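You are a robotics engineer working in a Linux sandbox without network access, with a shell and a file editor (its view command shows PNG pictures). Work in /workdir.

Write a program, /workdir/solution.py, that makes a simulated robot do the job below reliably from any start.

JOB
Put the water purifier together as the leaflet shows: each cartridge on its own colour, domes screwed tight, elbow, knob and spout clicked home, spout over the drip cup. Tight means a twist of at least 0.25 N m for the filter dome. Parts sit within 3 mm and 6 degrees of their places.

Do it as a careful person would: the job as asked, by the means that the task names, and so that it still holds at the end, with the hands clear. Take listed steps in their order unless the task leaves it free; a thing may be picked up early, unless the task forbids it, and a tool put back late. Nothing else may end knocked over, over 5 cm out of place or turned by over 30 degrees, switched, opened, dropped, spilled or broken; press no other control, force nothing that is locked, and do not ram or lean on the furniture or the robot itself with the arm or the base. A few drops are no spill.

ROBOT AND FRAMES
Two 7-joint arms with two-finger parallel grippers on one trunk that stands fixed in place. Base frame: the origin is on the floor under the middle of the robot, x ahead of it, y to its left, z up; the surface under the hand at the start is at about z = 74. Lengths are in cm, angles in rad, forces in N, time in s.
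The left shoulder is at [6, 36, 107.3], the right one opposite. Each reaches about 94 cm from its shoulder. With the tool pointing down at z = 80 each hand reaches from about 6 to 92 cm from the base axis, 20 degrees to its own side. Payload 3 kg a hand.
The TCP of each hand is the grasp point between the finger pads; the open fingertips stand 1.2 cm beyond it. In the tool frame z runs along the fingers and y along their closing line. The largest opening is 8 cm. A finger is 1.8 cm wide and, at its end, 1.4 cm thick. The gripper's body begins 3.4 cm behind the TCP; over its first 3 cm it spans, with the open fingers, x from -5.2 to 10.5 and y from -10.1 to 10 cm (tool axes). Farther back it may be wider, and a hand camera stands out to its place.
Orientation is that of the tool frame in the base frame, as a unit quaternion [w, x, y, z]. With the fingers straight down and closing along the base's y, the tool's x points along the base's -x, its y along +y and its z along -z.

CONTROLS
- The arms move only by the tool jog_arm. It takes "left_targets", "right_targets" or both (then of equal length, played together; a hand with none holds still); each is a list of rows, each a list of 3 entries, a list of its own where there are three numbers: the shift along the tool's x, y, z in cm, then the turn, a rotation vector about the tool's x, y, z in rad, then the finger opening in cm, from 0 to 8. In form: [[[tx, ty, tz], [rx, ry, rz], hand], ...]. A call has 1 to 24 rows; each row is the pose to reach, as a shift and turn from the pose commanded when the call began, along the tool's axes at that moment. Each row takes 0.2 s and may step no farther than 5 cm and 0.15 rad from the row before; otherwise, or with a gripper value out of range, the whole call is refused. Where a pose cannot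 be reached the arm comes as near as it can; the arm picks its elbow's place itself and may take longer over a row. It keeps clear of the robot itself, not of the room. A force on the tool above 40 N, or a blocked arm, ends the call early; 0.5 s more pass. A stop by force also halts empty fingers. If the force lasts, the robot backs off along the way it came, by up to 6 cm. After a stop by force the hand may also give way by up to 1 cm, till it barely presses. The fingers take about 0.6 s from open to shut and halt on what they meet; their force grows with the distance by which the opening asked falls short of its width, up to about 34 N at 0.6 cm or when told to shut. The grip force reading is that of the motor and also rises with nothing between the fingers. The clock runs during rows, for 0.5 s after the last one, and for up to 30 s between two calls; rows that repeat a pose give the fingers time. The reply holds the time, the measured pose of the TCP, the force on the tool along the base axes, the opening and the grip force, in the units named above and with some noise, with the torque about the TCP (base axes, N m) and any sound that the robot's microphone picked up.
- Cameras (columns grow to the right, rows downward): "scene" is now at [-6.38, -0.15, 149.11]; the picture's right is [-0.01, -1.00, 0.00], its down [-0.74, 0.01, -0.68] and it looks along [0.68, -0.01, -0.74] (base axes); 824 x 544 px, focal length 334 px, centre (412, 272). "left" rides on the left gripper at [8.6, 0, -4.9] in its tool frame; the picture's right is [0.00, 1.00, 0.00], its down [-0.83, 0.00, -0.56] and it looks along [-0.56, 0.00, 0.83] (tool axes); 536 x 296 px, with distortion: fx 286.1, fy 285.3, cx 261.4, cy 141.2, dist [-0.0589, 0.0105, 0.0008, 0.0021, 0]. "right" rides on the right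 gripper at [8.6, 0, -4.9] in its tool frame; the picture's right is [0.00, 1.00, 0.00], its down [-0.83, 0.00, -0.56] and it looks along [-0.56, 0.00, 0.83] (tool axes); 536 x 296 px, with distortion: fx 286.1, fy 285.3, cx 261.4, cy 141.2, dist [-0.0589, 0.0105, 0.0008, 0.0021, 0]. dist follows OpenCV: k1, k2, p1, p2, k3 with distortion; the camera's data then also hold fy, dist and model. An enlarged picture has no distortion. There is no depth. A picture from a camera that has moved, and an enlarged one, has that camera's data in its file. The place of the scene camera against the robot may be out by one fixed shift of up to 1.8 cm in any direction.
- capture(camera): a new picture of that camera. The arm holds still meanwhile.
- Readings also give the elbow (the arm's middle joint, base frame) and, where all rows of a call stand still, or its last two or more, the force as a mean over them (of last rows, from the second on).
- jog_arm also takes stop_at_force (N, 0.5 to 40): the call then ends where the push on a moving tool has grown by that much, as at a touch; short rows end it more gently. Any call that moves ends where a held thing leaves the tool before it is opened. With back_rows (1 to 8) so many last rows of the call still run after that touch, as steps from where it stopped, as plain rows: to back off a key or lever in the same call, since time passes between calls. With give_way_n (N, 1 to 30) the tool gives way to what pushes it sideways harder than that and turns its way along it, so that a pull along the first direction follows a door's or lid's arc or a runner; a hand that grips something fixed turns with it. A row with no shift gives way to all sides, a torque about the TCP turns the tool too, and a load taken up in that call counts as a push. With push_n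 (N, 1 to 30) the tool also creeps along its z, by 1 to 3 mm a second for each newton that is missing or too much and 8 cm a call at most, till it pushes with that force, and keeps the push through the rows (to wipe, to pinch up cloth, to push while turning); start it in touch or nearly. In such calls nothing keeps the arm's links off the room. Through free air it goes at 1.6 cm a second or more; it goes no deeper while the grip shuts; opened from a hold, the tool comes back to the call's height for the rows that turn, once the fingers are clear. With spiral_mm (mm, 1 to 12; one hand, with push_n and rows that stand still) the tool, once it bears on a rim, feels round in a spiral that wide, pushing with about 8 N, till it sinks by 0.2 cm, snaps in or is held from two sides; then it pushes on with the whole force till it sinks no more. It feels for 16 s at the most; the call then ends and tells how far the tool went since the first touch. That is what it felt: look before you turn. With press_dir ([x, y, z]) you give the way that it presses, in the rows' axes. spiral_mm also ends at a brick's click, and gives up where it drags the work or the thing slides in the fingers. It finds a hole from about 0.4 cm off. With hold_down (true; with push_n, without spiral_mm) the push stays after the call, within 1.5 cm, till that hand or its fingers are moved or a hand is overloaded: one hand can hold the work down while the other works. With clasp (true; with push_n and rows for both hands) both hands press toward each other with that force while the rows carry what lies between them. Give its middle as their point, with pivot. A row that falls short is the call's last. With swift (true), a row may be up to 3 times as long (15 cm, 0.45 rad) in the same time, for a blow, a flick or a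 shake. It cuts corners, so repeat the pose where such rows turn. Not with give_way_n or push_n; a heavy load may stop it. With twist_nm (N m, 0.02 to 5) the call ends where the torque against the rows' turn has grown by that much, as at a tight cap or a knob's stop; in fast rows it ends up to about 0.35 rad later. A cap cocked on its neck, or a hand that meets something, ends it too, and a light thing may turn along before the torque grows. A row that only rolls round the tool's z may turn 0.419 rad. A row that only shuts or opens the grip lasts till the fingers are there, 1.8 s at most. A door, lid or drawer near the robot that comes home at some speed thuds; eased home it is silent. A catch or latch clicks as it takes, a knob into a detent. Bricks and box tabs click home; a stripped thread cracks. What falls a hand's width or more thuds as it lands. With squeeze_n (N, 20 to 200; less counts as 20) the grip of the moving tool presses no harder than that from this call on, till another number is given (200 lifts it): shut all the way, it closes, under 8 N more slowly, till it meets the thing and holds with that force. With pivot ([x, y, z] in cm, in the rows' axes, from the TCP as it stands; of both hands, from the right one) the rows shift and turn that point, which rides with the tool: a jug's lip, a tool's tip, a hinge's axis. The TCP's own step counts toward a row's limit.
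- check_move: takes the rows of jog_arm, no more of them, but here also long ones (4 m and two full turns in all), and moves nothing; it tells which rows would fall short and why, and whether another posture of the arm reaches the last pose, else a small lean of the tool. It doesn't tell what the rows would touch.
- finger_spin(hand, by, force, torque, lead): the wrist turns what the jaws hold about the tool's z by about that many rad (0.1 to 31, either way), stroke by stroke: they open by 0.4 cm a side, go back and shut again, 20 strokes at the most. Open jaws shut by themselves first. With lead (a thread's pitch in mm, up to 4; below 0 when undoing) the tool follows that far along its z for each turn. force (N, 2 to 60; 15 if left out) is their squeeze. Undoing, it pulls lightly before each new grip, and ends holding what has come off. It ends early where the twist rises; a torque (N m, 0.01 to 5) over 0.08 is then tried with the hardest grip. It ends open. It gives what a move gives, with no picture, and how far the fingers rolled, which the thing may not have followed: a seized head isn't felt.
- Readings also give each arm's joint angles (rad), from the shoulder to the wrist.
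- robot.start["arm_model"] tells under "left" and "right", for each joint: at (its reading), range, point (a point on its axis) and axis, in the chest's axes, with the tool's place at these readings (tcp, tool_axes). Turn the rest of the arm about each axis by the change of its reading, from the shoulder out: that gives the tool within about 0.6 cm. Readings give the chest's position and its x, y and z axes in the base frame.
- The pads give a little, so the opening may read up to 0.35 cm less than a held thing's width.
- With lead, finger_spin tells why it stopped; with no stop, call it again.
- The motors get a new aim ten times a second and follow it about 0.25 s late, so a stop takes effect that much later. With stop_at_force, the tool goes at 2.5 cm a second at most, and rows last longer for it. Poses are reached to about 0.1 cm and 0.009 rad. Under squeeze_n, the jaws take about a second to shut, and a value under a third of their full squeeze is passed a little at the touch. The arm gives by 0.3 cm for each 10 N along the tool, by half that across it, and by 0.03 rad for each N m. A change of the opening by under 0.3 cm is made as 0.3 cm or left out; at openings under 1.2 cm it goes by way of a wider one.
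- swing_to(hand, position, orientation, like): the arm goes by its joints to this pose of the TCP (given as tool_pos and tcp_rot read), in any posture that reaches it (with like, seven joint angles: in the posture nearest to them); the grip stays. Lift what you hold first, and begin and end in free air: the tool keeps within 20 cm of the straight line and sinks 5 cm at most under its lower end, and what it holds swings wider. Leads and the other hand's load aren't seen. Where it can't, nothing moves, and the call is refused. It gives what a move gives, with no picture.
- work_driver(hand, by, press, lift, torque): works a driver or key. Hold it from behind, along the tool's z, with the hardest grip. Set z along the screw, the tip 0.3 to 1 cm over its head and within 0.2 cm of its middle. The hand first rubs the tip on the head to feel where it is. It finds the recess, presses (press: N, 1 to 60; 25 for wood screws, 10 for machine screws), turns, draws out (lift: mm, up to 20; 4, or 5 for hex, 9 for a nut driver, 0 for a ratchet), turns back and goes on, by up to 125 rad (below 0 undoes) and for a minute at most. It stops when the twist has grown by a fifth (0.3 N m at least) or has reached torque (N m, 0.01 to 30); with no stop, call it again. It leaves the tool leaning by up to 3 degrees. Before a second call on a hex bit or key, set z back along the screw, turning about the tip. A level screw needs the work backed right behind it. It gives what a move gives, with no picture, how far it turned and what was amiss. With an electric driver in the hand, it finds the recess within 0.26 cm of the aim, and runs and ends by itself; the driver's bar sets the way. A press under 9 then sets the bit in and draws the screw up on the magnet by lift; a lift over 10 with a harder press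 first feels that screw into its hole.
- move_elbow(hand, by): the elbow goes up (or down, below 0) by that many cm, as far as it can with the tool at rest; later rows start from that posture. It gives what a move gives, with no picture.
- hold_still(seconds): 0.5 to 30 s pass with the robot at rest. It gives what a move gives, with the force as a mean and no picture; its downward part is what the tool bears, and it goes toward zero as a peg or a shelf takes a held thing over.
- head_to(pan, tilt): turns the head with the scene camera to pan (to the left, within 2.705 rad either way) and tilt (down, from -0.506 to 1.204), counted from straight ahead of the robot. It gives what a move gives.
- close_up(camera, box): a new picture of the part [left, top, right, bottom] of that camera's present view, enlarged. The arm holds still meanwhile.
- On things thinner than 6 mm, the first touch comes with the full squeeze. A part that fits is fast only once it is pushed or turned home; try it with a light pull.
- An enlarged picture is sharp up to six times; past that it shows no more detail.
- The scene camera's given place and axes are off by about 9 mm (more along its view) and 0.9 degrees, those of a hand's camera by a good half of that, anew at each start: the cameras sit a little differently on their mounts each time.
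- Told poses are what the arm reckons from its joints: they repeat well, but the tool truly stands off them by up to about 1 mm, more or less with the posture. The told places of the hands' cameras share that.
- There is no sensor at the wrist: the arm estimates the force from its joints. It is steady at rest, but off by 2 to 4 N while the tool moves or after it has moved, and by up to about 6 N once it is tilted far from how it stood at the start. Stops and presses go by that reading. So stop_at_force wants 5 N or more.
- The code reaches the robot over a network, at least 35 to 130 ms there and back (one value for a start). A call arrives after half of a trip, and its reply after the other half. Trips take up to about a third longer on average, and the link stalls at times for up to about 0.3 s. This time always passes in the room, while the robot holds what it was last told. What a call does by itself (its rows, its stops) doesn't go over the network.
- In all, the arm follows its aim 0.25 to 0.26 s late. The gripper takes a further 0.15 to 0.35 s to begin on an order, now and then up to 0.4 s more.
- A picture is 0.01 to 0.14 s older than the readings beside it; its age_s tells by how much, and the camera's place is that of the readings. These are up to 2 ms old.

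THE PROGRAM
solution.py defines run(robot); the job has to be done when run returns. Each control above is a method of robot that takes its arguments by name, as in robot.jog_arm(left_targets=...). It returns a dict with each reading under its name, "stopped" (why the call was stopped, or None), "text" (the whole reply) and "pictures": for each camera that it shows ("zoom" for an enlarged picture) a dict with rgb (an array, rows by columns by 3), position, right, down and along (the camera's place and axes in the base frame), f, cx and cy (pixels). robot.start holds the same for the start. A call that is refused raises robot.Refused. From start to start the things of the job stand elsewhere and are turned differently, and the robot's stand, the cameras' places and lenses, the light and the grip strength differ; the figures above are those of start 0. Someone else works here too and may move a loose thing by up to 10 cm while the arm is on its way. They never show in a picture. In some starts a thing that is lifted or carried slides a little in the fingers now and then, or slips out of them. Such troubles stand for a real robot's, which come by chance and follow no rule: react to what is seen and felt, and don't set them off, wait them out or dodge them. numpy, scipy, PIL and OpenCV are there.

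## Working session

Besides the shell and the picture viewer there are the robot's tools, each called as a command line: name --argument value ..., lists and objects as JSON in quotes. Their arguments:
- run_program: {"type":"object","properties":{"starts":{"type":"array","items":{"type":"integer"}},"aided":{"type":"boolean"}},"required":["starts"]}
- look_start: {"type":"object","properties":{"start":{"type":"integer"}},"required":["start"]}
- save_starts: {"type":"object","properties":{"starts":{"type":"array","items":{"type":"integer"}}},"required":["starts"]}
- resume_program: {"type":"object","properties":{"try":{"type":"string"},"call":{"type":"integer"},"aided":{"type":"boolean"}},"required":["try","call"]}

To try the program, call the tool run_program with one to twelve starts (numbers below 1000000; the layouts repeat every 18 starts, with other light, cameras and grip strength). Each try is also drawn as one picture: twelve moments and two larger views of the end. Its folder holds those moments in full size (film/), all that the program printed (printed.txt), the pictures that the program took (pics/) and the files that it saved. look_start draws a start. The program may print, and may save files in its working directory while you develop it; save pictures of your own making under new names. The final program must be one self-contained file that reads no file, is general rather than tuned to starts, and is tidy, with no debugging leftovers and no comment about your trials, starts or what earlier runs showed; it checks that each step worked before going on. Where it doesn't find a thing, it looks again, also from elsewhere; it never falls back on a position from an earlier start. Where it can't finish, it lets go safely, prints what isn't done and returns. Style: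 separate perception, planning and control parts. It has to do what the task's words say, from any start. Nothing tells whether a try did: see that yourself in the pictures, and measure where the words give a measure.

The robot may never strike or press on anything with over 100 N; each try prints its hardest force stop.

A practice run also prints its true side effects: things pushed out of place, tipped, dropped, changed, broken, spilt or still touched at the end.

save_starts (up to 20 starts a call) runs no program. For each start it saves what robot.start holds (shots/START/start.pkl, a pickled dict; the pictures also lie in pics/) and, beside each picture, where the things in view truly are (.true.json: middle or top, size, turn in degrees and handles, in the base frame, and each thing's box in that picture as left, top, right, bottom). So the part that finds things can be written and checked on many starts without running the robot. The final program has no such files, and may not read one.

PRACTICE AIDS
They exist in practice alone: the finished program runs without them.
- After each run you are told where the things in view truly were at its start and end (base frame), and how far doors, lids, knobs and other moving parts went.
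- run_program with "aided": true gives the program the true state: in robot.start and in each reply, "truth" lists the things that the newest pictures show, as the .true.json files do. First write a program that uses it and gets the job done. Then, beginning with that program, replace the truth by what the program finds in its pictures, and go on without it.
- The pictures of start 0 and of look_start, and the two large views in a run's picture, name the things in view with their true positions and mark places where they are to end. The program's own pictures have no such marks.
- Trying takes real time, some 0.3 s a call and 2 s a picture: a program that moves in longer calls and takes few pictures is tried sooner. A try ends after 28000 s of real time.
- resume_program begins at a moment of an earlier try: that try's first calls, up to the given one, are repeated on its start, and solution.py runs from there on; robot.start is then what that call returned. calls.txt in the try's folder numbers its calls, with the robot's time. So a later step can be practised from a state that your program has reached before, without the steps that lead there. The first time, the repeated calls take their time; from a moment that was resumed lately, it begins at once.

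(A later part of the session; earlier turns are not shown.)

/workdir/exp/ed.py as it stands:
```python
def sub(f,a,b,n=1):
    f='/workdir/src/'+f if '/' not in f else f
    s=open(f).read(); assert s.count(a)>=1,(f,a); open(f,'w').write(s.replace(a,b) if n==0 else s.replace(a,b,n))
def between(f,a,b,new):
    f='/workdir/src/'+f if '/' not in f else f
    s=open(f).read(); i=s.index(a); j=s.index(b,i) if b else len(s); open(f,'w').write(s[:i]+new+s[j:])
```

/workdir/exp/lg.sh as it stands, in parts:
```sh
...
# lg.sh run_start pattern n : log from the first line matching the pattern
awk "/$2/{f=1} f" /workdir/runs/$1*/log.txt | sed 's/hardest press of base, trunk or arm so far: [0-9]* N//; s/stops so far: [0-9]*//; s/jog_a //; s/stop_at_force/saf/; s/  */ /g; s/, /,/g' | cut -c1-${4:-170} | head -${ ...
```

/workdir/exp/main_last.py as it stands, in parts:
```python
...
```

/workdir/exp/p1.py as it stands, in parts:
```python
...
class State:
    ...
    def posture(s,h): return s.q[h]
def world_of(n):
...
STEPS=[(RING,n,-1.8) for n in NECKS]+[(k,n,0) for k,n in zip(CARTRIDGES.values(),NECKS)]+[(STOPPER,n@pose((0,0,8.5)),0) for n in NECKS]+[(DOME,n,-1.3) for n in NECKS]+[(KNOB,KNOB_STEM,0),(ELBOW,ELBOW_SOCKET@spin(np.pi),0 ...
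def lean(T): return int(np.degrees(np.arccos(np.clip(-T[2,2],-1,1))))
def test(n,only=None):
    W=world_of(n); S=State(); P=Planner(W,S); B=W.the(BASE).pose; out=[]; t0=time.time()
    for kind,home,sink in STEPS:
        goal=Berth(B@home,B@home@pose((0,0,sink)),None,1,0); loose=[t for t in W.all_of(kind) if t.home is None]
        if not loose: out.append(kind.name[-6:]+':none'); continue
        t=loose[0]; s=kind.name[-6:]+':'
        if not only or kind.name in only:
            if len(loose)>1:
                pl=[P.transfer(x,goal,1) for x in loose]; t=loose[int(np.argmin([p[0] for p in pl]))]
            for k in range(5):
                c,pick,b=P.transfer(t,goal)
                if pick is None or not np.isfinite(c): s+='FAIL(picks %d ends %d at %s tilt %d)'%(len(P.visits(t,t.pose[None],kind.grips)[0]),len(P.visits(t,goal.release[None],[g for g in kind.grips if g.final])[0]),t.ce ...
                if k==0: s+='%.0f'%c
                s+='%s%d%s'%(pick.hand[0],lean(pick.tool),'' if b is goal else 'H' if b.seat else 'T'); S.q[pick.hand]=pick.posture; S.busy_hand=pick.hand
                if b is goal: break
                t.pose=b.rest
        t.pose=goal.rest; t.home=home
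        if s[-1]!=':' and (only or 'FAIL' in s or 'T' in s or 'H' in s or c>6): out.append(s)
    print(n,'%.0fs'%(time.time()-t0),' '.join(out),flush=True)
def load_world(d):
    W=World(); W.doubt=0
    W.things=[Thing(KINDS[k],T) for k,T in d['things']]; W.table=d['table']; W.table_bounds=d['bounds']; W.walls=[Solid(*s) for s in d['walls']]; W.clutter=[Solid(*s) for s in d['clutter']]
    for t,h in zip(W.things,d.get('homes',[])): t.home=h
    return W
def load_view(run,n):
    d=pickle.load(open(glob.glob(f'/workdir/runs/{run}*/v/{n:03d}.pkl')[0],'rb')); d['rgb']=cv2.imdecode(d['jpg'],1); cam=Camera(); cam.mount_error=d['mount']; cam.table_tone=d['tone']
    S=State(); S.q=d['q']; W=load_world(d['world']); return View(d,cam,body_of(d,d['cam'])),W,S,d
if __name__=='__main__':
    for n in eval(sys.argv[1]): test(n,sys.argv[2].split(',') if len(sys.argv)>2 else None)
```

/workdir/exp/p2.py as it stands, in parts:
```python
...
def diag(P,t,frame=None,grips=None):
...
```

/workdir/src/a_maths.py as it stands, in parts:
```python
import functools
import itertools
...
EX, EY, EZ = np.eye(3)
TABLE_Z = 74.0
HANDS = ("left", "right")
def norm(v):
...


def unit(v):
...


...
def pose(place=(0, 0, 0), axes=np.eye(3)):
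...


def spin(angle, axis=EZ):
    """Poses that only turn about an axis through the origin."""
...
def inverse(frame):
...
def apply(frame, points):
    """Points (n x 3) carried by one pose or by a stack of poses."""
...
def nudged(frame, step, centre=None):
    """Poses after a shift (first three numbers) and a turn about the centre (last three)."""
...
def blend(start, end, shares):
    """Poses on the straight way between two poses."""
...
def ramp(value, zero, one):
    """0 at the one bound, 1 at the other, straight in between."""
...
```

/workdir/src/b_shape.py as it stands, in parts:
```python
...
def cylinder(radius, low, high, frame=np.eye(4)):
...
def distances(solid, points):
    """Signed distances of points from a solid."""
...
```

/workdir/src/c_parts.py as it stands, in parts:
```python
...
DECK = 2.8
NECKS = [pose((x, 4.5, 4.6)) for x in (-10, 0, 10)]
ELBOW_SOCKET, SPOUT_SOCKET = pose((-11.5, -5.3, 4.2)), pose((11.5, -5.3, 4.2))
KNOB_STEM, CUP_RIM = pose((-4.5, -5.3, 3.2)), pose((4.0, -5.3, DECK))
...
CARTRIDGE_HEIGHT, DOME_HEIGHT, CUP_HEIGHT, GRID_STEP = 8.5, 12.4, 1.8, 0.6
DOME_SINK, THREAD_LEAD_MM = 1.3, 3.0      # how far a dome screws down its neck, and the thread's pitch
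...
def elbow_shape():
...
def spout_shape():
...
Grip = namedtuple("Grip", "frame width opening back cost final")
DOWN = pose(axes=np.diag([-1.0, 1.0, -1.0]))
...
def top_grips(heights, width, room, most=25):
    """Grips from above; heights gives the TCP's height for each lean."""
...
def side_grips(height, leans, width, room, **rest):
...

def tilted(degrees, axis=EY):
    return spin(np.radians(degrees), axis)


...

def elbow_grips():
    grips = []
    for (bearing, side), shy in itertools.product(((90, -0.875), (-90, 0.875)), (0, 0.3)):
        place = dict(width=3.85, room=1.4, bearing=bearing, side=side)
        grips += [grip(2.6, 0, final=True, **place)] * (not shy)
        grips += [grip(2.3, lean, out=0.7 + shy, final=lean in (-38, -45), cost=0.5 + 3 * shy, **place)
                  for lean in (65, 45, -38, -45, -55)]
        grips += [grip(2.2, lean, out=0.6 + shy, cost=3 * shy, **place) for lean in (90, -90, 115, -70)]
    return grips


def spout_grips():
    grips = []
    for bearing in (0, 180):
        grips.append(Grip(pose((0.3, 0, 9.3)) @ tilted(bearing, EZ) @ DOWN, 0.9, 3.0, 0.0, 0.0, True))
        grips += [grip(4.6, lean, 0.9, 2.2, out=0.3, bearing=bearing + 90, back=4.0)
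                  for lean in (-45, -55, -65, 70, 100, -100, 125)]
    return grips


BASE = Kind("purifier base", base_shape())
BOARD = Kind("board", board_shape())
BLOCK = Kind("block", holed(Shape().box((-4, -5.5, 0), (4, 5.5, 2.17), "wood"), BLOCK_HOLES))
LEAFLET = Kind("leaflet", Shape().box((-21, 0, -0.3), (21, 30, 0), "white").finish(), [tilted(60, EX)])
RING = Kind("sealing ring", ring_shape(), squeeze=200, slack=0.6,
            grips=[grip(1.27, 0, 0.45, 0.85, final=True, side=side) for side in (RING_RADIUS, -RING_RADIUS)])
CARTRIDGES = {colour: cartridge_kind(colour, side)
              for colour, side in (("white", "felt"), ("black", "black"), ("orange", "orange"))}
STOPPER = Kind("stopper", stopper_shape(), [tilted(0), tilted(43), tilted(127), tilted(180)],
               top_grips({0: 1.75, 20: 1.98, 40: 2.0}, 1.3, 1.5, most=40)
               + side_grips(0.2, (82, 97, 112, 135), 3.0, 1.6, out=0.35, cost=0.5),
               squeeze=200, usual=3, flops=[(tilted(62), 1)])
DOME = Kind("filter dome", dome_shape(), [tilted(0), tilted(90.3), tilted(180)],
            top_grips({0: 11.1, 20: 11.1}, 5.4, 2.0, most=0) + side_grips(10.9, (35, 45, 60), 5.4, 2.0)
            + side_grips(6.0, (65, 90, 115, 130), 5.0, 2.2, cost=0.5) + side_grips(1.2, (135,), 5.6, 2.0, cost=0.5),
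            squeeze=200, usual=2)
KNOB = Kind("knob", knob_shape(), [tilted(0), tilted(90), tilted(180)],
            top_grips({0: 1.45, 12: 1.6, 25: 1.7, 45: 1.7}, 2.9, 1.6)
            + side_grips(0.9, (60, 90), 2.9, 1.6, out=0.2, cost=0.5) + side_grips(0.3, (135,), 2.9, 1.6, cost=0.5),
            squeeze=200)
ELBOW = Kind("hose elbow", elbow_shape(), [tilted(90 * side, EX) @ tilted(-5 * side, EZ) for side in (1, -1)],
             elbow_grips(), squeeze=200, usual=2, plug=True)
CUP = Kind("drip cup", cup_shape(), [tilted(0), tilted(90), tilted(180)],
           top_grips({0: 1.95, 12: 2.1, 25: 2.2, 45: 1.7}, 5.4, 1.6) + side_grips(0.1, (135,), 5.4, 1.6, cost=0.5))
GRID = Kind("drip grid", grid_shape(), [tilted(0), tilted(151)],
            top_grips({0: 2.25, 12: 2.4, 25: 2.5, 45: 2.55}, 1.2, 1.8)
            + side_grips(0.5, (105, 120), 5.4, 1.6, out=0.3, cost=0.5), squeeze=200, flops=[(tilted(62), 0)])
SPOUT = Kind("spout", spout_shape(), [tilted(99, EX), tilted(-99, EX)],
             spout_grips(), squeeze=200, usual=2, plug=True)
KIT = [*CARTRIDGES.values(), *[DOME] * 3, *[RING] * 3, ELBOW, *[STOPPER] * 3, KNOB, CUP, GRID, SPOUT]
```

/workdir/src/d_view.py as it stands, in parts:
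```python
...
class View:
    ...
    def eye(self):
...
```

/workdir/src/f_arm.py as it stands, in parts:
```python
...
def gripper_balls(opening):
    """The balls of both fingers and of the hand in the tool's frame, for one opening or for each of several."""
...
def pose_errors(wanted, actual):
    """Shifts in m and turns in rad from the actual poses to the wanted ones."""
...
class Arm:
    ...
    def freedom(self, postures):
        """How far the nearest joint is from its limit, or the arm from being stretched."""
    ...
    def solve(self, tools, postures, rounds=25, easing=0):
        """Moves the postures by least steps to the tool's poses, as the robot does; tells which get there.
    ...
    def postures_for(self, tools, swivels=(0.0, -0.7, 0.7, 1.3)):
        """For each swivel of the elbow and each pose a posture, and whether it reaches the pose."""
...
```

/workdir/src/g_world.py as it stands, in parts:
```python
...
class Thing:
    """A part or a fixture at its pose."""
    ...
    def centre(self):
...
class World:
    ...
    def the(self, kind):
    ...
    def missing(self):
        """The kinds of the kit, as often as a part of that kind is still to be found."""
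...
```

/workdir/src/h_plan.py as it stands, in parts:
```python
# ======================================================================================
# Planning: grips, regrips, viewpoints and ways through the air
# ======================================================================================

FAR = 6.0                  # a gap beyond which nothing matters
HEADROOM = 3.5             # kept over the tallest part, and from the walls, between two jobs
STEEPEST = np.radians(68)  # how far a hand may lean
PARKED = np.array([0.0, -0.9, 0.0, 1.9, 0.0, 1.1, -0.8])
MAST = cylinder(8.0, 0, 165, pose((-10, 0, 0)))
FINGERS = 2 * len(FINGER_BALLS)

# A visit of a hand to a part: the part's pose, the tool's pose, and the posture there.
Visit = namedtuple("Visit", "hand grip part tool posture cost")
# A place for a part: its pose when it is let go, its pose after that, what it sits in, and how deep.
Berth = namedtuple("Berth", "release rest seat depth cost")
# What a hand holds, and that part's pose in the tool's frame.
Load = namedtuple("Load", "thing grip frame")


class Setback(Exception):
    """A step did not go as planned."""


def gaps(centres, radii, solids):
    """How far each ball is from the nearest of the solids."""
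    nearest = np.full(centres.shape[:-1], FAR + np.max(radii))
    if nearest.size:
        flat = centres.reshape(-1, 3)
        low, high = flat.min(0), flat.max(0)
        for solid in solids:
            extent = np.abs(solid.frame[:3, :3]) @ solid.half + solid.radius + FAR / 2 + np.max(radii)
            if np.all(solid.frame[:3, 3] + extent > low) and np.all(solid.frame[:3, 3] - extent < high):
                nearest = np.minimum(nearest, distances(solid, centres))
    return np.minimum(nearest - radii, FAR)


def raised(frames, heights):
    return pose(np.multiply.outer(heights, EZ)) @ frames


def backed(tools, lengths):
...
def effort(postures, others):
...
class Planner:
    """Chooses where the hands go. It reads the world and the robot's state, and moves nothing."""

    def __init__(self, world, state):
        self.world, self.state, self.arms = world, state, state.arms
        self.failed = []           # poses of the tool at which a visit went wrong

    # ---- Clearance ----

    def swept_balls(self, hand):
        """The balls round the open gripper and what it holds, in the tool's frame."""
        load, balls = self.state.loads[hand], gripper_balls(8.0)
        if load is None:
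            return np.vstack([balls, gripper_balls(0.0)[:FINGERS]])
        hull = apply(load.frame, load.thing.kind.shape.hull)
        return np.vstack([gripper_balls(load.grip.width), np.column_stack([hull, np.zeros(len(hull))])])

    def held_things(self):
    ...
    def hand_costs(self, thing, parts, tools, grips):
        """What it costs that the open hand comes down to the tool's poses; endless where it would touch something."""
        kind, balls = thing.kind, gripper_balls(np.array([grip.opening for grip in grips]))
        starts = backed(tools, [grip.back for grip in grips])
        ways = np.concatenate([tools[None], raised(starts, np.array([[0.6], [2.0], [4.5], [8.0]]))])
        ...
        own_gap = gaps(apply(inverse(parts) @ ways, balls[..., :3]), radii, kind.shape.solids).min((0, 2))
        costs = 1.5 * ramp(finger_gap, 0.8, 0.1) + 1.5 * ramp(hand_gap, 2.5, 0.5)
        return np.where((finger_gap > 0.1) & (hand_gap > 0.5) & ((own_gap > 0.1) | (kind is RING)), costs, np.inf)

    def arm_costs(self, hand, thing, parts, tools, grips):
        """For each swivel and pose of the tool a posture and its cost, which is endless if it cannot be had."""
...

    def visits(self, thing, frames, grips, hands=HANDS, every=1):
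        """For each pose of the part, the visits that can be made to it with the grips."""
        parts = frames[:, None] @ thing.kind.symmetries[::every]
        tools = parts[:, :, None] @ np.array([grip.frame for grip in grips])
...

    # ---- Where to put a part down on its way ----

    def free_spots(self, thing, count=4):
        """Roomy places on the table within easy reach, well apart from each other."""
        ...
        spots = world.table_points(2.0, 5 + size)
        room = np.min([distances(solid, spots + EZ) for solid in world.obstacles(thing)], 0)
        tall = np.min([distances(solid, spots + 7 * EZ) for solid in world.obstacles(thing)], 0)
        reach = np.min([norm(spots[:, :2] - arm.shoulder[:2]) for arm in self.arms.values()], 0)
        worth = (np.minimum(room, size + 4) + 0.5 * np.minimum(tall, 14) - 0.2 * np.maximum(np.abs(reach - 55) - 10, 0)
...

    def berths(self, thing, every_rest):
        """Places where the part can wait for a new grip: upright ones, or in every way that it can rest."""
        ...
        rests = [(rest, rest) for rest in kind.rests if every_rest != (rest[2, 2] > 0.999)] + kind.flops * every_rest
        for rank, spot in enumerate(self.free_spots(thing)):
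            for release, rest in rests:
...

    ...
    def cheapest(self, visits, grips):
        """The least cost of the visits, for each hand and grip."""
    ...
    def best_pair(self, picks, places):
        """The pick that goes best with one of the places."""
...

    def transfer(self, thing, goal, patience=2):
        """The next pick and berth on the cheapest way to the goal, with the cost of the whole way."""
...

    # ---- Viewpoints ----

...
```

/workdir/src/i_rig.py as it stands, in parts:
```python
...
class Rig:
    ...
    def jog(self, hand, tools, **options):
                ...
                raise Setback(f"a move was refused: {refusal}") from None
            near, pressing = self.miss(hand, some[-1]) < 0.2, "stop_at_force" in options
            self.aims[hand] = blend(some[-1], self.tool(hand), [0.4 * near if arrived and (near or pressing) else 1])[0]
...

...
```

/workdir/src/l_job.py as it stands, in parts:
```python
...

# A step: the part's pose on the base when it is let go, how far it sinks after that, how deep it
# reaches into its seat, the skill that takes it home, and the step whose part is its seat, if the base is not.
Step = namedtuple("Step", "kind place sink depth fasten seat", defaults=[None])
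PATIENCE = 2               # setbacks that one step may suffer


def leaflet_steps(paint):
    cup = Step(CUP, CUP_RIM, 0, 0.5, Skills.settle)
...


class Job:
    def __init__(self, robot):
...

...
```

```bash
cd /workdir; cat exp/main_drag.py; grep -v "watch\|swing" runs/022*/log.txt | grep "push_n\|MOVED\|moved by\|drag" | sed 's/hardest press of base, trunk or arm so far: [0-9]* N//; s/stops so far: [0-9]*//; s/jog_a //; s/stop_at_force/saf/; s/  */ /g; s/, /,/g' | cut -c1-200 | head -30; cat runs/022*/printed.txt | head -30
```

```text
def top_of(thing, inner):
    p = apply(thing.pose, np.array(inner, float)); zs = np.arange(6, 0, -.02)
    d = np.min([distances(s, p + zs[:, None] * EZ) for s in thing.solids], 0); return p + zs[np.argmax(d < 0)] * EZ
def stroke_visit(planner, thing, top, shift):
    leans = np.radians([0, 15, -15, 25, -25, 35, -35, 50])
    turns = (spin(np.arange(24) * np.pi / 12)[:, None] @ spin(leans, EY) @ DOWN).reshape(-1, 4, 4)
    tips = np.column_stack([-.9 * np.sign(np.round(turns[:, 2, 0], 3)), np.zeros(len(turns)), np.full(len(turns), 1.2)])
    tools = pose(top + .5 * EZ - (turns[:, :3, :3] @ tips[..., None])[..., 0]) @ turns
    g = [Grip(np.eye(4), 0, 0.0, 0, 0, False)] * len(tools); parts = np.tile(thing.pose, (len(tools), 1, 1))
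    b = gripper_balls(0.0); floor = (apply(tools, b[:, :3])[..., 2] - b[:, 3] - TABLE_Z).min(1)
    c = planner.hand_costs(thing, parts, tools, g) + planner.hand_costs(thing, pose(shift) @ parts, pose(shift) @ tools, g) + 1.2 * (1 + tools[:, 2, 2]) + np.where(floor > 1, 0, np.inf)
    best = (np.inf, None)
    ok = np.isfinite(c)
    for h in HANDS if ok.any() else ():
        q, m = planner.arm_costs(h, thing, parts[ok], tools[ok], g[:ok.sum()]); m = m + c[ok]; a, i = np.unravel_index(m.argmin(), m.shape)
        if m[a, i] < best[0]: best = m[a, i], Visit(h, g[0], thing.pose, tools[ok][i], q[a, i], m[a, i])
    return best[1]
def drag(rig, planner, sight, thing, inner, shift, behind=0, force=6):
    sight.inspect(thing); c0 = thing.centre
    top = top_of(thing, apply(inverse(thing.pose), apply(thing.pose, np.array(inner, float)) - behind * unit(shift)))
    v = stroke_visit(planner, thing, top, shift)
    if v is None: print(thing.kind.name, 'no stroke'); return
    h = v.hand; way = planner.way_down(h, v); q = rig.arms[h].follow(paced(way[::-1], 3), v.posture)[0][-1]
    rig.travel(planner, h, q); rig.set_fingers(h, 0.0); rig.move(h, [*way[:2], raised(v.tool, 1.5)], 1.5)
    hgt = rig.feel(h, raised(v.tool, -1.5), 5, .2); t = rig.tool(h)
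    rig.lead(h, [pose(shift) @ t], .4, push_n=force, press_dir=(t[:3, :3].T @ -EZ).tolist())
    t1 = rig.tool(h); rig.hand_view(h); rig.move(h, [raised(t1, 3), raised(t1, 18)], 2); rig.set_fingers(h, 8.0)
    thing.pose = pose(shift * (.5 if behind else 1)) @ thing.pose; a0 = thing.pose[:3, 2]
    ok = sight.inspect(thing)
    print(thing.kind.name, 'lean', int(np.degrees(np.arccos(-v.tool[2, 2]))), 'touch %.2f' % (hgt - 1), 'tool went', (t1 - t)[:3, 3].round(2), 'seen', ok, 'part went', (thing.centre - c0).round(2), 'axis turned %.0f' % np.degrees(angle_between(a0, thing.pose[:3, 2])), thing.centre.round(1))
    if not ok: return sight.search(thing)
    return thing
def run(robot):
    rig, world = Rig(robot), World(); DEVLOG['world'] = world
    planner = Planner(world, rig); sight = Sight(rig, world, planner)
    n = int(os.getcwd().split('start')[-1]); restore(rig, world, {36: '017_start36'}.get(n, '018_start%d' % n))
    T = world.table; away = T[:3, 1]; world.walls = carried(pose(-.8 * away), world.walls)
    try:
        rig.park(planner)
        if n == 36:
            world.things = [t for t in world.things if not (t.kind is STOPPER and t.centre[2] > 77)]
            drag(rig, planner, sight, world.the(KNOB), (0, 0, 1), 2.5 * away)
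            drag(rig, planner, sight, world.the(ELBOW), (0, 0, 1.9), -5 * T[:3, 0])
            drag(rig, planner, sight, world.the(SPOUT), (0, 0, 5.5), 4 * away)
        else:
            d = min(world.all_of(DOME), key=lambda t: distances(world.walls[0], t.centre)); print('wall', distances(world.walls[0], d.centre))
            for k in range(3):
                u = unit(np.cross(d.pose[:3, 2], EZ)); u = u * np.sign(u @ away)
                d = drag(rig, planner, sight, d, (0, 0, 6.2), u * 3.2, behind=.6) or d
    except Exception as e:
        import traceback; say(traceback.format_exc()); print('EXC', repr(e))
runs/022_start36/log.txt: 45 l 13 {'push_n': 6,'press_dir': [-0.25765923628920034,-0.003021036363327576,0.9662311272641539]} [58.98,11.31,76.37] F [-1.0,0.8,-0.3] w 0.0 
runs/022_start36/log.txt: 120 l 11 {'push_n': 6,'press_dir': [-0.42346327840603554,-0.001103476951924788,0.9059125974288188]} [59.51,24.04,77.07] F [1.3,1.4,4.5] w 0.0 
runs/022_start51/log.txt: 43 r 9 {'push_n': 6,'press_dir': [0.5742701071386758,0.0018671968731956978,0.8186637634723856]} [53.66,-59.01,80.75] F [-2.6,1.0,4.7] w 0.0 
runs/022_start51/log.txt: 90 r 9 {'push_n': 6,'press_dir': [0.4223540544402443,0.005577721887312398,0.9064137806302566]} [53.54,-58.28,80.86] F [-0.8,0.6,6.2] w 0.0 
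runs/022_start51/log.txt: 126 r 9 {'push_n': 6,'press_dir': [0.2603232709957298,-0.0035927880474855567,0.9655148297422104]} [53.31,-56.01,80.71] F [-2.9,-0.1,7.0] w 0.0 
knob no stroke
hose elbow lean 15 touch 0.00 tool went [-4.98 -0.91 -1.11] seen False part went [-4.92 -0.9   0.  ] axis turned 0 [58.5 10.7 75. ]
spout lean 24 touch 0.03 tool went [-0.69  3.94 -0.1 ] seen True part went [-0.03  3.44  0.02] axis turned 7 [60.4 26.5 75.4]
wall 3.605078106308323
filter dome lean 34 touch -0.17 tool went [ 0.03  3.13 -0.04] seen True part went [-0.04  0.89 -0.02] axis turned 0 [ 53.6 -60.6  76.7]
filter dome lean 24 touch -0.30 tool went [0.   3.28 0.22] seen True part went [ 0.03  2.53 -0.01] axis turned 1 [ 53.6 -58.1  76.8]
filter dome lean 15 touch -0.14 tool went [0.04 3.17 0.  ] seen True part went [0.01 1.13 0.  ] axis turned 0 [ 53.6 -57.   76.8]
```

```bash
cd /workdir
cp -r src exp/old/src_ctx6; cd exp; python3 - <<'E'
from ed import *
sub('a_maths.py','import functools','import copy\nimport functools')
# grips
between('c_parts.py','def elbow_grips','BASE = Kind','''def elbow_grips():
    grips = []
    for (bearing, side), shy in itertools.product(((90, -0.875), (-90, 0.875)), (0, 0.3)):
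        place = dict(width=3.85, room=1.4, bearing=bearing, side=side)
        grips += [grip(2.6, 0, final=True, **place)] * (not shy)
        grips += [grip(2.3, lean, out=0.7 + shy, final=lean in (-38, -45), cost=0.5 + 3 * shy, **place)
                  for lean in (65, 45, -38, -45, -55)]
        grips += [grip(2.2, lean, out=0.6 + shy, cost=3 * shy, **place) for lean in (90, -90, 115, -70)]
    for lying in ELBOW_RESTS:
        grips += lying_grips(lying, (2.15, 0, 2.2), EZ, 1.6, 0.35) + lying_grips(lying, (0, 0, 0.35), EX, 2.1, 0.35)
        grips += lying_grips(lying, (0, 0, 1.05), EZ, 4.5, 0.35)
    return grips


def spout_grips():
    grips = []
    for bearing in (0, 180):
        grips.append(Grip(pose((0.3, 0, 9.3)) @ tilted(bearing, EZ) @ DOWN, 0.9, 3.0, 0.0, 0.0, True))
        grips += [grip(4.6, lean, 0.9, 2.2, out=0.3, bearing=bearing + 90, back=4.0)
                  for lean in (-45, -55, -65, 70, 100, -100, 125)]
    for lying in SPOUT_RESTS:
        grips += lying_grips(lying, (3.4, 0, 10.5), EZ, 0.9, 0.9) + lying_grips(lying, (0, 0, 7.2), EX, 0.9, 0.5)
        grips += lying_grips(lying, (0, 0, 1.45), EX, 2.3, 0.1)
    return grips


ELBOW_RESTS = [tilted(90 * side, EX) @ tilted(-5 * side, EZ) for side in (1, -1)]
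SPOUT_RESTS = [tilted(99, EX), tilted(-99, EX)]
''')
sub('c_parts.py','''def tilted(degrees''','''def lying_grips(rest, point, across, width, height):
    """Grips from above, only for moving a part that lies so: across a point of it, with the TCP that high over it."""
    side = unit((rest[:3, :3] @ across) * (1, 1, 0))
    place = inverse(rest) @ pose(apply(rest, np.array(point, float)), np.column_stack([np.cross(side, EZ), side, EZ]))
    grips = [grip(height + 0.008 * abs(lean), lean, width, 1.3, cost=1.5, bearing=bearing)
             for bearing in (0, 180) for lean in (0, -22, 25, 45)]
    return [each._replace(frame=place @ each.frame) for each in grips]


def tilted(degrees''')
sub('c_parts.py','''elbow_shape(), [tilted(90 * side, EX) @ tilted(-5 * side, EZ) for side in (1, -1)],
             elbow_grips(),''','elbow_shape(), ELBOW_RESTS, elbow_grips(),')
sub('c_parts.py','''spout_shape(), [tilted(99, EX), tilted(-99, EX)],
             spout_grips(),''','spout_shape(), SPOUT_RESTS, spout_grips(),')
sub('c_parts.py','''+ side_grips(1.2, (135,), 5.6, 2.0, cost=0.5),''','''+ side_grips(1.2, (135,), 5.6, 2.0, cost=0.5)
            + side_grips(10.9, (75, 90, 115), 5.4, 1.6, cost=1.5) + side_grips(1.0, (65, 90, 115), 5.6, 1.6, cost=1.5)
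            + side_grips(3.5, (90,), 5.0, 1.6, cost=1.0) + side_grips(8.3, (90,), 5.0, 1.6, cost=1.0),''')
sub('c_parts.py','''top_grips({0: 1.45, 12: 1.6, 25: 1.7, 45: 1.7}, 2.9, 1.6)
''','''top_grips({0: 1.45, 12: 1.6, 25: 1.7, 45: 1.7}, 2.9, 1.6)
            + [grip(2.25, lean, 2.9, 1.4, cost=2.0, out=0.5) for lean in (0.1, -15, -25, -32)]
''')
# planner
sub('h_plan.py','''Load = namedtuple("Load", "thing grip frame")
''','''Load = namedtuple("Load", "thing grip frame")
# A move of a part from a visit to a berth. If the visit's grip is TIPS, the part is drawn over the table.
Move = namedtuple("Move", "cost thing visit berth")
TIPS = Grip(np.eye(4), 0.0, 0.0, 0.0, 0.0, False)
STROKE = 3.2               # how far the fingertips draw a part at a time
''')
sub('h_plan.py','''    # ---- Clearance ----
''','''    def among(self, things, clutter=()):
        """A planner for the table with only these things on it, and with more clutter."""
        other = copy.copy(self)
        other.world = copy.copy(self.world)
        other.world.things, other.world.clutter = list(things), self.world.clutter + list(clutter)
        return other

    # ---- Clearance ----
''')
sub('h_plan.py','''((own_gap > 0.1) | (kind is RING)), costs, np.inf)''','''((own_gap > 0.1) | unchecked), costs, np.inf)''')
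sub('h_plan.py','''        costs = 1.5 * ramp(finger_gap''','''        unchecked = kind is RING or thing in self.held_things()
        costs = 1.5 * ramp(finger_gap''')
sub('h_plan.py','''    def visits(self, thing, frames, grips, hands=HANDS, every=1):
        """For each pose of the part, the visits that can be made to it with the grips."""
        parts = frames[:, None] @ thing.kind.symmetries[::every]''','''    def visits(self, thing, frames, grips, hands=HANDS, every=1):
        """For each pose of the part, the visits that can be made to it with the grips."""
        parts = frames[:, None] @ thing.kind.symmetries[::every]''')
sub('h_plan.py','''    # ---- Where to put a part down on its way ----
''','''    def picks(self, thing):
        return self.visits(thing, thing.pose[None], thing.kind.grips)[0]

    # ---- Drawing a part out of a corner ----

    def ways_out(self, thing):
        """The level directions in which the part gets to where it can be picked, each with a cost."""
        shape, obstacles = thing.kind.shape, self.world.obstacles(thing)
        rolls = shape.fold > 1 and abs(thing.pose[2, 2]) < 0.3
        ways = apply(spin(np.arange(0, 12, 6 if rolls else 1) * np.pi / 6), unit(np.cross(thing.pose[:3, 2] + 1e-3 * EX, EZ)))
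        lengths = np.array([1.5, 3, 4.5, 6, 8, 10])
        frames = pose(ways[:, None] * lengths[:, None]) @ thing.pose
        room = gaps(apply(frames, shape.hull), 0.0, obstacles).min(-1)
        least = min(0.3, gaps(apply(thing.pose, shape.hull), 0.0, obstacles).min() - 0.1)
        way, length = np.nonzero(np.logical_and.accumulate(room > least, 1))
        costs = np.full(len(ways), np.inf)
        for index, far, picks in zip(way, lengths[length], self.visits(thing, frames[way, length], thing.kind.grips, every=2)):
            costs[index] = min([costs[index]] + [pick.cost + 0.7 * far for pick in picks])
        return [(costs[index], ways[index]) for index in np.argsort(costs)[:3] if np.isfinite(costs[index])]

    def strokes(self, thing):
        """The moves by which shut fingertips, pressing on the part's top, draw it toward where it can be picked."""
        middle = min((solid.frame[:3, 3] for solid in thing.solids),
                     key=lambda point: norm(point - apply(thing.pose, thing.kind.shape.balance)))
        turns = (spin(np.arange(24) * np.pi / 12)[:, None] @ spin(np.radians([0, 15, -15, 25, -25, 35, -35, 50]), EY)
                 @ DOWN).reshape(-1, 4, 4)
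        tips = np.multiply.outer(-0.9 * np.sign(np.round(turns[:, 2, 0], 3)), EX) + 1.2 * EZ
        balls, moves = gripper_balls(0.0), []
        for cost, way in self.ways_out(thing):
            plumb = middle - 0.2 * min(thing.kind.shape.size, 3.0) * way + np.arange(8, 0, -0.02)[:, None] * EZ
            top = plumb[np.argmax(gaps(plumb, 0.0, thing.solids) < 0)]
            tools, shift = pose(top + 0.5 * EZ - (turns[:, :3, :3] @ tips[..., None])[..., 0]) @ turns, pose(STROKE * way)
            parts, grips = np.tile(thing.pose, (len(tools), 1, 1)), [TIPS] * len(tools)
            costs = cost + 1.2 * (1 + tools[:, 2, 2]) + self.hand_costs(thing, parts, tools, grips)
            costs += self.hand_costs(thing, shift @ parts, shift @ tools, grips)
            costs[(apply(tools, balls[:, :3])[..., 2] - balls[:, 3]).min(1) < TABLE_Z + 1.0] = np.inf
            some = np.nonzero(np.isfinite(costs))[0]
            for hand in HANDS if len(some) else ():
                postures, more = self.arm_costs(hand, thing, parts[some], tools[some], grips[:len(some)])
                more += costs[some] + np.where(self.arms[hand].solve(shift @ tools[some], postures, 5)[1], 0, np.inf)
                best = np.unravel_index(more.argmin(), more.shape)
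                visit = Visit(hand, TIPS, thing.pose, tools[some[best[1]]], postures[best], more[best])
                moves.append(Move(visit.cost, thing, visit, Berth(shift @ thing.pose, shift @ thing.pose, None, 0.0, 0.0)))
        return [move for move in moves if np.isfinite(move.cost)]

    # ---- Where to put a part down on its way ----
''')
between('h_plan.py','    def transfer(','    # ---- Viewpoints','''    def transfer(self, thing, goal, later=None):
        """The next move on the cheapest way to the goal, with the cost of the whole way; None if there is none.

        Given a planner for a later time, the part is only put where it can be taken from then.
        """
        grips, extra, picks = thing.kind.grips, 3.0, self.picks(thing)
        ends = self.visits(thing, goal.release[None], [grip for grip in grips if grip.final])[0]
        (cost, pick), berth = self.best_pair(picks, [] if later else ends), goal
        berths, places, takes = [], [], []
        for every_rest in (False, True):
            if cost < 9 + 6 * every_rest or not picks or not ends:
                break
            more = self.berths(thing, every_rest, later or self)
            if not more:
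                continue
            arriving = self.visits(thing, np.array([each.release for each in more]), grips, every=2)
            berths, places = berths + more, places + arriving
            takes += [found if np.allclose(each.rest, each.release) and not later
                      else (later or self).visits(thing, each.rest[None], grips, every=2)[0]
                      for each, found in zip(more, arriving)]
            put, take = (np.array([self.cheapest(found, grips) for found in each]) for each in (places, takes))
            put += np.array([each.cost + extra for each in berths])[:, None, None]
            onward = self.cheapest(ends, grips)
            for _ in range(3):
                to_go = (take + onward).min((1, 2))
                onward = np.minimum(onward, (put + to_go[:, None, None]).min(0))
            totals = (self.cheapest(picks, grips) + put).min((1, 2)) + to_go
            for index in np.argsort(totals)[:6]:
                first, visit = self.best_pair(picks, places[index])
                total = first + berths[index].cost + extra + to_go[index]
                if total < cost:
                    cost, pick, berth = total, visit, berths[index]
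        return Move(cost, thing, pick, berth) if np.isfinite(cost) else None

    def placing(self, hand, berths):
        """The best visit by which the hand can leave its load at one of the berths, and that berth."""
        thing, grip, frame = self.state.loads[hand]
        nearly = norm(pose_errors(inverse(frame), grip.frame) * (100, 100, 100, 5, 5, 5)) < 0.8
        for held in [grip._replace(frame=inverse(frame))] + [grip] * int(nearly):
            found = self.visits(thing, np.array([berth.release for berth in berths]), [held], [hand])
            choices = [(visit.cost + berth.cost + 0.3 * effort(visit.posture, self.state.posture(hand)), visit, berth)
                       for berth, visits in zip(berths, found) for visit in visits]
            if choices:
                return min(choices, key=lambda choice: choice[0])[1:]
        return None, None

''')
sub('h_plan.py','def free_spots(self, thing, count=4):','def free_spots(self, thing, later=None, count=4):')
sub('h_plan.py','''tall = np.min([distances(solid, spots + 7 * EZ) for solid in world.obstacles(thing)], 0)''','''tall = gaps(spots + 7 * EZ, 14.0, world.obstacles(thing) + (later or self).world.obstacles(thing)) + 14''')
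sub('h_plan.py','def berths(self, thing, every_rest):','def berths(self, thing, every_rest, later=None):')
sub('h_plan.py','enumerate(self.free_spots(thing)):','enumerate(self.free_spots(thing, later)):')
sub('h_plan.py','self.berths(thing, every_rest, later or self)','self.berths(thing, every_rest, later)')
open('/workdir/src/h_tactics.py','w').write('''# ======================================================================================
# Planning: the leaflet's steps, and which part to move next
# ======================================================================================

# A step: the part's pose on the base when it is let go, how far it sinks after that, how deep it
# reaches into its seat, the skill that takes it home, and the step whose part is its seat, if the base is not.
Step = namedtuple("Step", "kind place sink depth fasten seat", defaults=[None])


def leaflet_steps(paint):
    cup = Step(CUP, CUP_RIM, 0, 0.5, "settle")
    return [*(Step(RING, neck, neck[2, 3] - DECK, 0.6, "settle") for neck in NECKS),
            *(Step(CARTRIDGES[paint[index]], neck, 0, 1.6, "push") for index, neck in enumerate(NECKS)),
            *(Step(STOPPER, raised(neck, CARTRIDGE_HEIGHT), 0, 1.0, "push") for neck in NECKS),
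            *(Step(DOME, neck, DOME_SINK, CARTRIDGE_HEIGHT + 1.7, "screw") for neck in NECKS),
            Step(KNOB, KNOB_STEM, 0, 1.1, "click"),
            Step(ELBOW, ELBOW_SOCKET @ spin(np.pi), 0, 1.2, "click"),
            cup, Step(GRID, raised(CUP_RIM, CUP_HEIGHT - GRID_STEP), 0, GRID_STEP, "settle", cup),
            Step(SPOUT, SPOUT_SOCKET @ spin(np.pi), 0, 1.2, "click")]


def best_of(moves):
    return min(filter(None, moves), key=lambda move: move.cost, default=None)


class Tactics:
    """Keeps to the order of the steps, and makes room where the parts lie too close for the hand."""

    def __init__(self, world, planner):
        self.world, self.planner, self.steps = world, planner, leaflet_steps(world.paint)

    def part_of(self, step):
        return next((part for part in self.world.parts if part.home is step), None)

    def open_steps(self):
        return [step for step in self.steps if not self.part_of(step)]

    def loose(self):
        return [part for part in self.world.parts if not part.home]

    def fixed(self):
        return [thing for thing in self.world.things if thing.home or thing.kind not in KIT]

    def goal_of(self, step):
        base = self.world.the(BASE)
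        release = base.pose @ step.place
        return Berth(release, raised(release, -step.sink), self.part_of(step.seat) if step.seat else base, step.depth, 0.0)

    def outlook(self, part):
        """The part's goal, and a planner for the time when its turn comes, with nothing loose in its way."""
        steps = self.open_steps()
        turn = max(index for index, step in enumerate(steps) if step.kind is part.kind)
        fitted = [Thing(step.kind, self.goal_of(step).rest) for step in steps[:turn]]
        margins = [solid._replace(radius=solid.radius + 0.5) for thing in fitted for solid in thing.solids]
        return self.goal_of(steps[turn]), self.planner.among(self.fixed() + fitted + [part], margins)

    def blockers(self, part, options, pinned):
        """The loose parts that have to go so that a planner has options for the part; None if that is not enough."""
        kept = self.fixed() + [part, *pinned]
        if not options(self.planner.among(kept), part):
            return None
        others, blockers = [other for other in self.loose() if other not in kept], []
        near = [other for other in others if norm(other.centre - part.centre) < 22 + other.kind.shape.size]
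        for other in sorted(near, key=lambda other: (bool(self.planner.picks(other)), -norm(other.centre - part.centre))):
            (kept if options(self.planner.among(kept + [other]), part) else blockers).append(other)
        return blockers

    def room_for(self, part, pinned=()):
        """A move that helps a hand to get at the part: another part goes aside, or this one is drawn out."""
        moves = []
        for options, extra in ((Planner.picks, 0.0), (Planner.strokes, 15.0)):
            if moves and moves[0] and moves[0].cost < 30:
                break
            if extra and (stroke := best_of(self.planner.strokes(part))):
                return stroke
            blockers = self.blockers(part, options, pinned) if len(pinned) < 2 else None
            move = best_of(self.aside(blocker, (*pinned, part)) for blocker in blockers or ())
            moves.append(move and move._replace(cost=move.cost + extra + 8 * len(blockers)))
        return best_of(moves)

    def aside(self, part, pinned=()):
        """A move toward putting the part where it can wait for its turn."""
        return self.planner.transfer(part, *self.outlook(part)) or self.room_for(part, pinned)

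    def endangered(self, part):
        """Whether the growing purifier will keep the hand from the part."""
        later = self.outlook(part)[1]
        if later.picks(part):
            return False
        return bool(self.planner.among(self.fixed() + [part]).picks(part)) or not later.strokes(part)

    def next_move(self, step, goal):
        """The next move toward the step's goal; None if there is none."""
        for part in self.loose():
            if part.kind is not step.kind and self.endangered(part) and (move := self.aside(part)):
                return move
        parts = [part for part in self.loose() if part.kind is step.kind]
        return best_of(self.planner.transfer(part, goal) for part in parts) or best_of(map(self.room_for, parts))
''')
between('l_job.py','# A step: the part','PATIENCE','')
between('l_job.py','def leaflet_steps','class Job','')
between('p1.py','STEPS=','def load_world','''def lean(T): return int(np.degrees(np.arccos(np.clip(-T[2,2],-1,1))))
def test(n,stop=None,noise=0):
    W=world_of(n); W.paint={0:'white',1:'black',2:'orange'}; S=State(); P=Planner(W,S); TT=Tactics(W,P); out=[]; t0=time.time(); N=0
    rng=np.random.default_rng(noise)
    for t in W.parts:
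        if noise: t.pose=nudged(t.pose,np.r_[rng.normal(size=2)*.08,0,0,0,rng.normal()*.01],t.centre)
    for k in W.missing(): W.things.append(Thing(k,W.the(BASE).pose@pose((-30-6*len(W.things)%18,-18,0))@k.rests[0]))
    for si,step in enumerate(TT.steps):
        s=step.kind.name[-5:]+':'; plain=True
        for k in range(16):
            goal=TT.goal_of(step); m=TT.next_move(step,goal)
            if m is None:
                t=[t for t in TT.loose() if t.kind is step.kind][0]; plain=False
                if stop: return W,P,TT,t,goal
                s+='FAIL(picks %d ends %d at %s tilt %d)'%(len(P.picks(t)),len(P.visits(t,goal.release[None],[g for g in t.kind.grips if g.final])[0]),t.centre.round(),180-lean(t.pose)); break
            t,pick,b=m.thing,m.visit,m.berth; N+=1; S.q[pick.hand]=pick.posture; S.busy_hand=pick.hand
            if t.kind is not step.kind: s+='[%s]'%t.kind.name[-5:]; plain=False
            if k==0: s+='%.0f'%m.cost
            if pick.grip is TIPS:
                s+='~%d'%lean(pick.tool); t.pose=blend(t.pose,b.rest,[.5 if t.kind is DOME else .9])[0]; plain=False; continue
            s+='%s%d%s'%(pick.hand[0],lean(pick.tool),'' if b is goal else 'H' if b.seat else 'T')
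            if pick.cost>5: s+='!%.0f'%pick.cost; plain=False
            if b is goal: break
            t.pose=b.rest
        else: s+='LOOP'; plain=False; t=[t for t in TT.loose() if t.kind is step.kind][0]
        t.pose=goal.rest; t.home=step
        if not plain or k>2: out.append(s)
    print(n,'%.0fs %d moves'%(time.time()-t0,N),' '.join(out),flush=True)
''')
sub('/workdir/exp/p1.py',"test(n,sys.argv[2].split(',') if len(sys.argv)>2 else None)","test(n,noise=int(sys.argv[2]) if len(sys.argv)>2 else 0)") if 0 else None
E
sed -i "s/test(n,sys.argv\[2\].split(',') if len(sys.argv)>2 else None)/test(n,noise=int(sys.argv[2]) if len(sys.argv)>2 else 0)/" p1.py; grep -n "def test" p1.py; head -c 300 ../src/l_job.py; ls ../src
```

```text
13:def test(n,only=None):
# ======================================================================================
# The job: the leaflet's steps, one after the other
# ======================================================================================

PATIENCE = 2               # setbacks that one step may suffer


clasa_maths.py
b_shape.py
c_parts.py
d_view.py
e_fit.py
f_arm.py
g_world.py
h_plan.py
h_tactics.py
i_rig.py
j_sight.py
k_skills.py
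l_job.py
z_dev.pyTraceback (most recent call last):
  File "<stdin>", line 281, in <module>
  File "/workdir/exp/ed.py", line 6, in between
    s=open(f).read(); i=s.index(a); j=s.index(b,i) if b else len(s); open(f,'w').write(s[:i]+new+s[j:])
      ~~~~^^^
FileNotFoundError: [Errno 2] No such file or directory: '/workdir/src/p1.py'
```

```bash
cd /workdir/exp; python3 - <<'E'
from ed import *
between('/workdir/exp/p1.py','STEPS=','def load_world','''def lean(T): return int(np.degrees(np.arccos(np.clip(-T[2,2],-1,1))))
def test(n,stop=None,noise=0):
    W=world_of(n); W.paint={0:'white',1:'black',2:'orange'}; S=State(); P=Planner(W,S); TT=Tactics(W,P); out=[]; t0=time.time(); N=0
    rng=np.random.default_rng(noise)
    for t in W.parts:
        if noise: t.pose=nudged(t.pose,np.r_[rng.normal(size=2)*.08,0,0,0,rng.normal()*.01],t.centre)
    for i,k in enumerate(W.missing()): W.things.append(Thing(k,W.the(BASE).pose@pose((-12-8*i,-25.5,0))@k.rests[0]))
    for si,step in enumerate(TT.steps):
        s=step.kind.name[-5:]+':'; plain=True
        for k in range(16):
            goal=TT.goal_of(step); m=TT.next_move(step,goal)
            if m is None:
                t=[t for t in TT.loose() if t.kind is step.kind][0]; plain=False
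                if stop and stop in t.kind.name: return W,P,TT,t,goal
                s+='FAIL(picks %d ends %d at %s tilt %d)'%(len(P.picks(t)),len(P.visits(t,goal.release[None],[g for g in t.kind.grips if g.final])[0]),t.centre.round(),180-lean(t.pose)); break
            t,pick,b=m.thing,m.visit,m.berth; N+=1; S.q[pick.hand]=pick.posture; S.busy_hand=pick.hand
            if t.kind is not step.kind: s+='[%s]'%t.kind.name[-5:]; plain=False
            if k==0: s+='%.0f'%m.cost
            if pick.grip is TIPS:
                s+='~%d'%lean(pick.tool); t.pose=blend(t.pose,b.rest,[.5 if t.kind is DOME else .9])[0]; plain=False; continue
            s+='%s%d%s'%(pick.hand[0],lean(pick.tool),'' if b is goal else 'H' if b.seat else 'T')
            if pick.cost>6: s+='!%.0f'%pick.cost; plain=False
            if b is goal: break
            t.pose=b.rest
        else: s+='LOOP'; plain=False; t=[t for t in TT.loose() if t.kind is step.kind][0]
        t.pose=goal.rest; t.home=step
        if not plain or k>2: out.append(s)
    print(n,'%.0fs %d moves'%(time.time()-t0,N),' '.join(out),flush=True)
''')
E
cat > pall.sh <<'E'
#!/bin/bash
cd /workdir/exp; export OMP_NUM_THREADS=1 OPENBLAS_NUM_THREADS=1
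for n in ${1:-$(seq 0 17)}; do echo $n; done | xargs -P2 -I{} timeout 900 python3 p1.py "[{}]" $2 2>&1 | sort -n
E
chmod +x pall.sh; time ./pall.sh
```

```text
Still running in the background as job /tmp/bash_jobs.1000/446dfe7fc712 (pid 8450).
```

```bash
cat /tmp/bash_jobs.1000/446dfe7fc712/stdout /tmp/bash_jobs.1000/446dfe7fc712/stderr
```

```text
0 60s 22 moves opper:[ dome]13r0Tr2 knob:FAIL(picks 0 ends 48 at [ 70. -46.  75.] tilt 1)
1 33s 27 moves  dome:6~24r14Tr30Tr0
2 24s 25 moves opper:[ dome]18r47Tr45Tr22
3 39s 25 moves  ring:[elbow]18l5Tl0
4 32s 29 moves  dome:[p cup]29r24T~34~24r15Tl30Tr0
5 29s 24 moves 
6 23s 21 moves 
7 36s 25 moves  ring:[elbow]18r4Tr0
9 41s 27 moves  ring:[elbow]5~24[elbow]l26Tl0 opper:[ dome]32r30T~24~15r2
10 36s 27 moves  dome:15r46Tl30Tr45Tr0
11 258s 113 moves  ring:[ dome]13r20T[ dome]r0T[ dome]r0T[ dome]r0T[ dome]r0T[ dome]r0T[ dome]r0T[ dome]r0T[ dome]r0T[ dome]r0T[ dome]r0T[ dome]r0T[ dome]r0T[ dome]r0T[ dome]r0T[ dome]r0TLOOP  ring:[ dome]12r0T[ dome]r0T[ dome]r0T[ dome]r0T[ dome]r0T[ dome]r0T[ dome]r0T[ dome]r0T[ dome]r0T[ dome]r0T[ dome]r0T[ dome]r0T[ dome]r0T[ dome]r0T[ dome]r0T[ dome]r0TLOOP  ring:[ dome]12r0T[ dome]r0T[ dome]r0T[ dome]r0T[ dome]r0T[ dome]r0T[ dome]r0T[ dome]r0T[ dome]r0T[ dome]r0T[ dome]r0T[ dome]r0T[ dome]r0T[ dome]r0T[ dome]r0T[ dome]r0TLOOP ridge:[ dome]12r0T[ dome]r0T[ dome]r0T[ dome]r0T[ dome]r0T[ dome]r0T[ dome]r0T[ dome]r0T[ dome]r0T[ dome]r0T[ dome]r0T[ dome]r0T[ dome]r0T[ dome]r0T[ dome]r0T[ dome]r0TLOOP ridge:[ dome]13r0T[ dome]r0T[ dome]r0T[ dome]r0T[ dome]r0T[ dome]r0T[ dome]r0T[ dome]r0T[ dome]r0T[ dome]r0T[ dome]r0T[ dome]r0T[ dome]r0T[ dome]r0T[ dome]r0T[ dome]r0TLOOP ridge:[ dome]13r0T[ dome]r0T[ dome]r0T[ dome]r0T[ dome]r0T[ dome]r0T[ dome]r0T[ dome]r0T[ dome]r0T[ dome]r0T[ dome]r0T[ dome]r0T[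 dome]r0T[ dome]r0T[ dome]r0T[ dome]r0TLOOP  dome:8~50r15Tr30Tr0
12 35s 27 moves opper:[ dome]23r0Tr19 knob:[p cup]13r0Tr26Tr0
13 32s 25 moves 
14 41s 28 moves 
15 43s 36 moves  dome:[p cup]28r12T[p cup]r12T[p cup]r12T[p cup]r12T[p cup]r12T[p cup]r12T[p cup]r12T[p cup]r12T[p cup]r12T[p cup]r12T[p cup]r12T[p cup]r12T[p cup]r12T[p cup]r12T[p cup]r12T[p cup]r12TLOOP elbow:[spout]17l34Hl0Tl52Hl0
16 45s 26 moves elbow:5~24l1Tl52Hl0
17 40s 28 moves 

real	17m3.317s
user	28m49.601s
sys	0m15.304s
```

```bash
cd /workdir/exp; export OMP_NUM_THREADS=1 OPENBLAS_NUM_THREADS=1; python3 - <<'E'
from ed import *
sub('h_tactics.py','''    def outlook(self, part):
        """The part's goal, and a planner for the time when its turn comes, with nothing loose in its way."""''','''    def outlook(self, part, pinned=()):
        """The part's goal, and a planner for the time when its turn comes, that also leaves room round the pinned parts."""''')
sub('h_tactics.py','''        return self.goal_of(steps[turn])''','''        margins += [cylinder(15.0, 0, 1.5, pose((*other.centre[:2], TABLE_Z))) for other in pinned]
        return self.goal_of(steps[turn])''')
sub('h_tactics.py','*self.outlook(part)) or','*self.outlook(part, pinned)) or')
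between('h_plan.py','        room = np.min([distances(solid, spots + EZ)','        reach = np.min','''        obstacles = world.obstacles(thing) + (later.world.obstacles(thing) if later else [])
        room, tall = (np.min([distances(solid, spots + height * EZ) for solid in obstacles], 0) for height in (1, 7))
''')
E
python3 - <<'E'
from p2 import *
W=world_of(0); P=Planner(W,State()); k=W.the(KNOB); print(k.centre,distances(W.walls[0],k.centre)); 
P2=P.among([t for t in W.things if t.kind not in KIT]+[k]); diag(P2,k)
W=world_of(8); P=Planner(W,State()); B=W.the(BASE).pose; P2=P.among([t for t in W.things if t.kind not in KIT]+[Thing(DOME,raised(B@n,-1.3)) for n in NECKS[:2]])
for n in NECKS: print((B@n)[:3,3])
d=Thing(DOME,B@NECKS[2]); diag(P2,d,grips=DOME.grips[:1])
tools=d.pose@DOME.symmetries@DOME.grips[0].frame
for h in HANDS:
    for z in (0,5,10,12,14,16):
        q,ok=P.arms[h].postures_for(raised(tools,z)); print(h,z,ok.sum(),P.arms[h].freedom(q[ok]).max() if ok.any() else '')
E
```

```text
[ 70.042 -46.204  75.005] 1.5230422105677786
  g10 lean32 floorH -0.4 wall -0.4  |
[75.306 14.668 78.6  ]
[77.759  4.973 78.6  ]
[80.212 -4.721 78.6  ]
  g0 lean0   arm [inf, inf] r[r0 gap6.0(b0) fr-0.28 j0.4] r[r0 gap6.0(b0) fr-0.28 j0.4] r[r0 gap6.0(b0) fr-0.28 j0.4] |
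left 0 0 
left 5 0 
left 10 0 
left 12 0 
left 14 0 
left 16 0 
right 0 90 0.09360121349024353
right 5 0 
right 10 0 
right 12 0 
right 14 0 
right 16 0 
```

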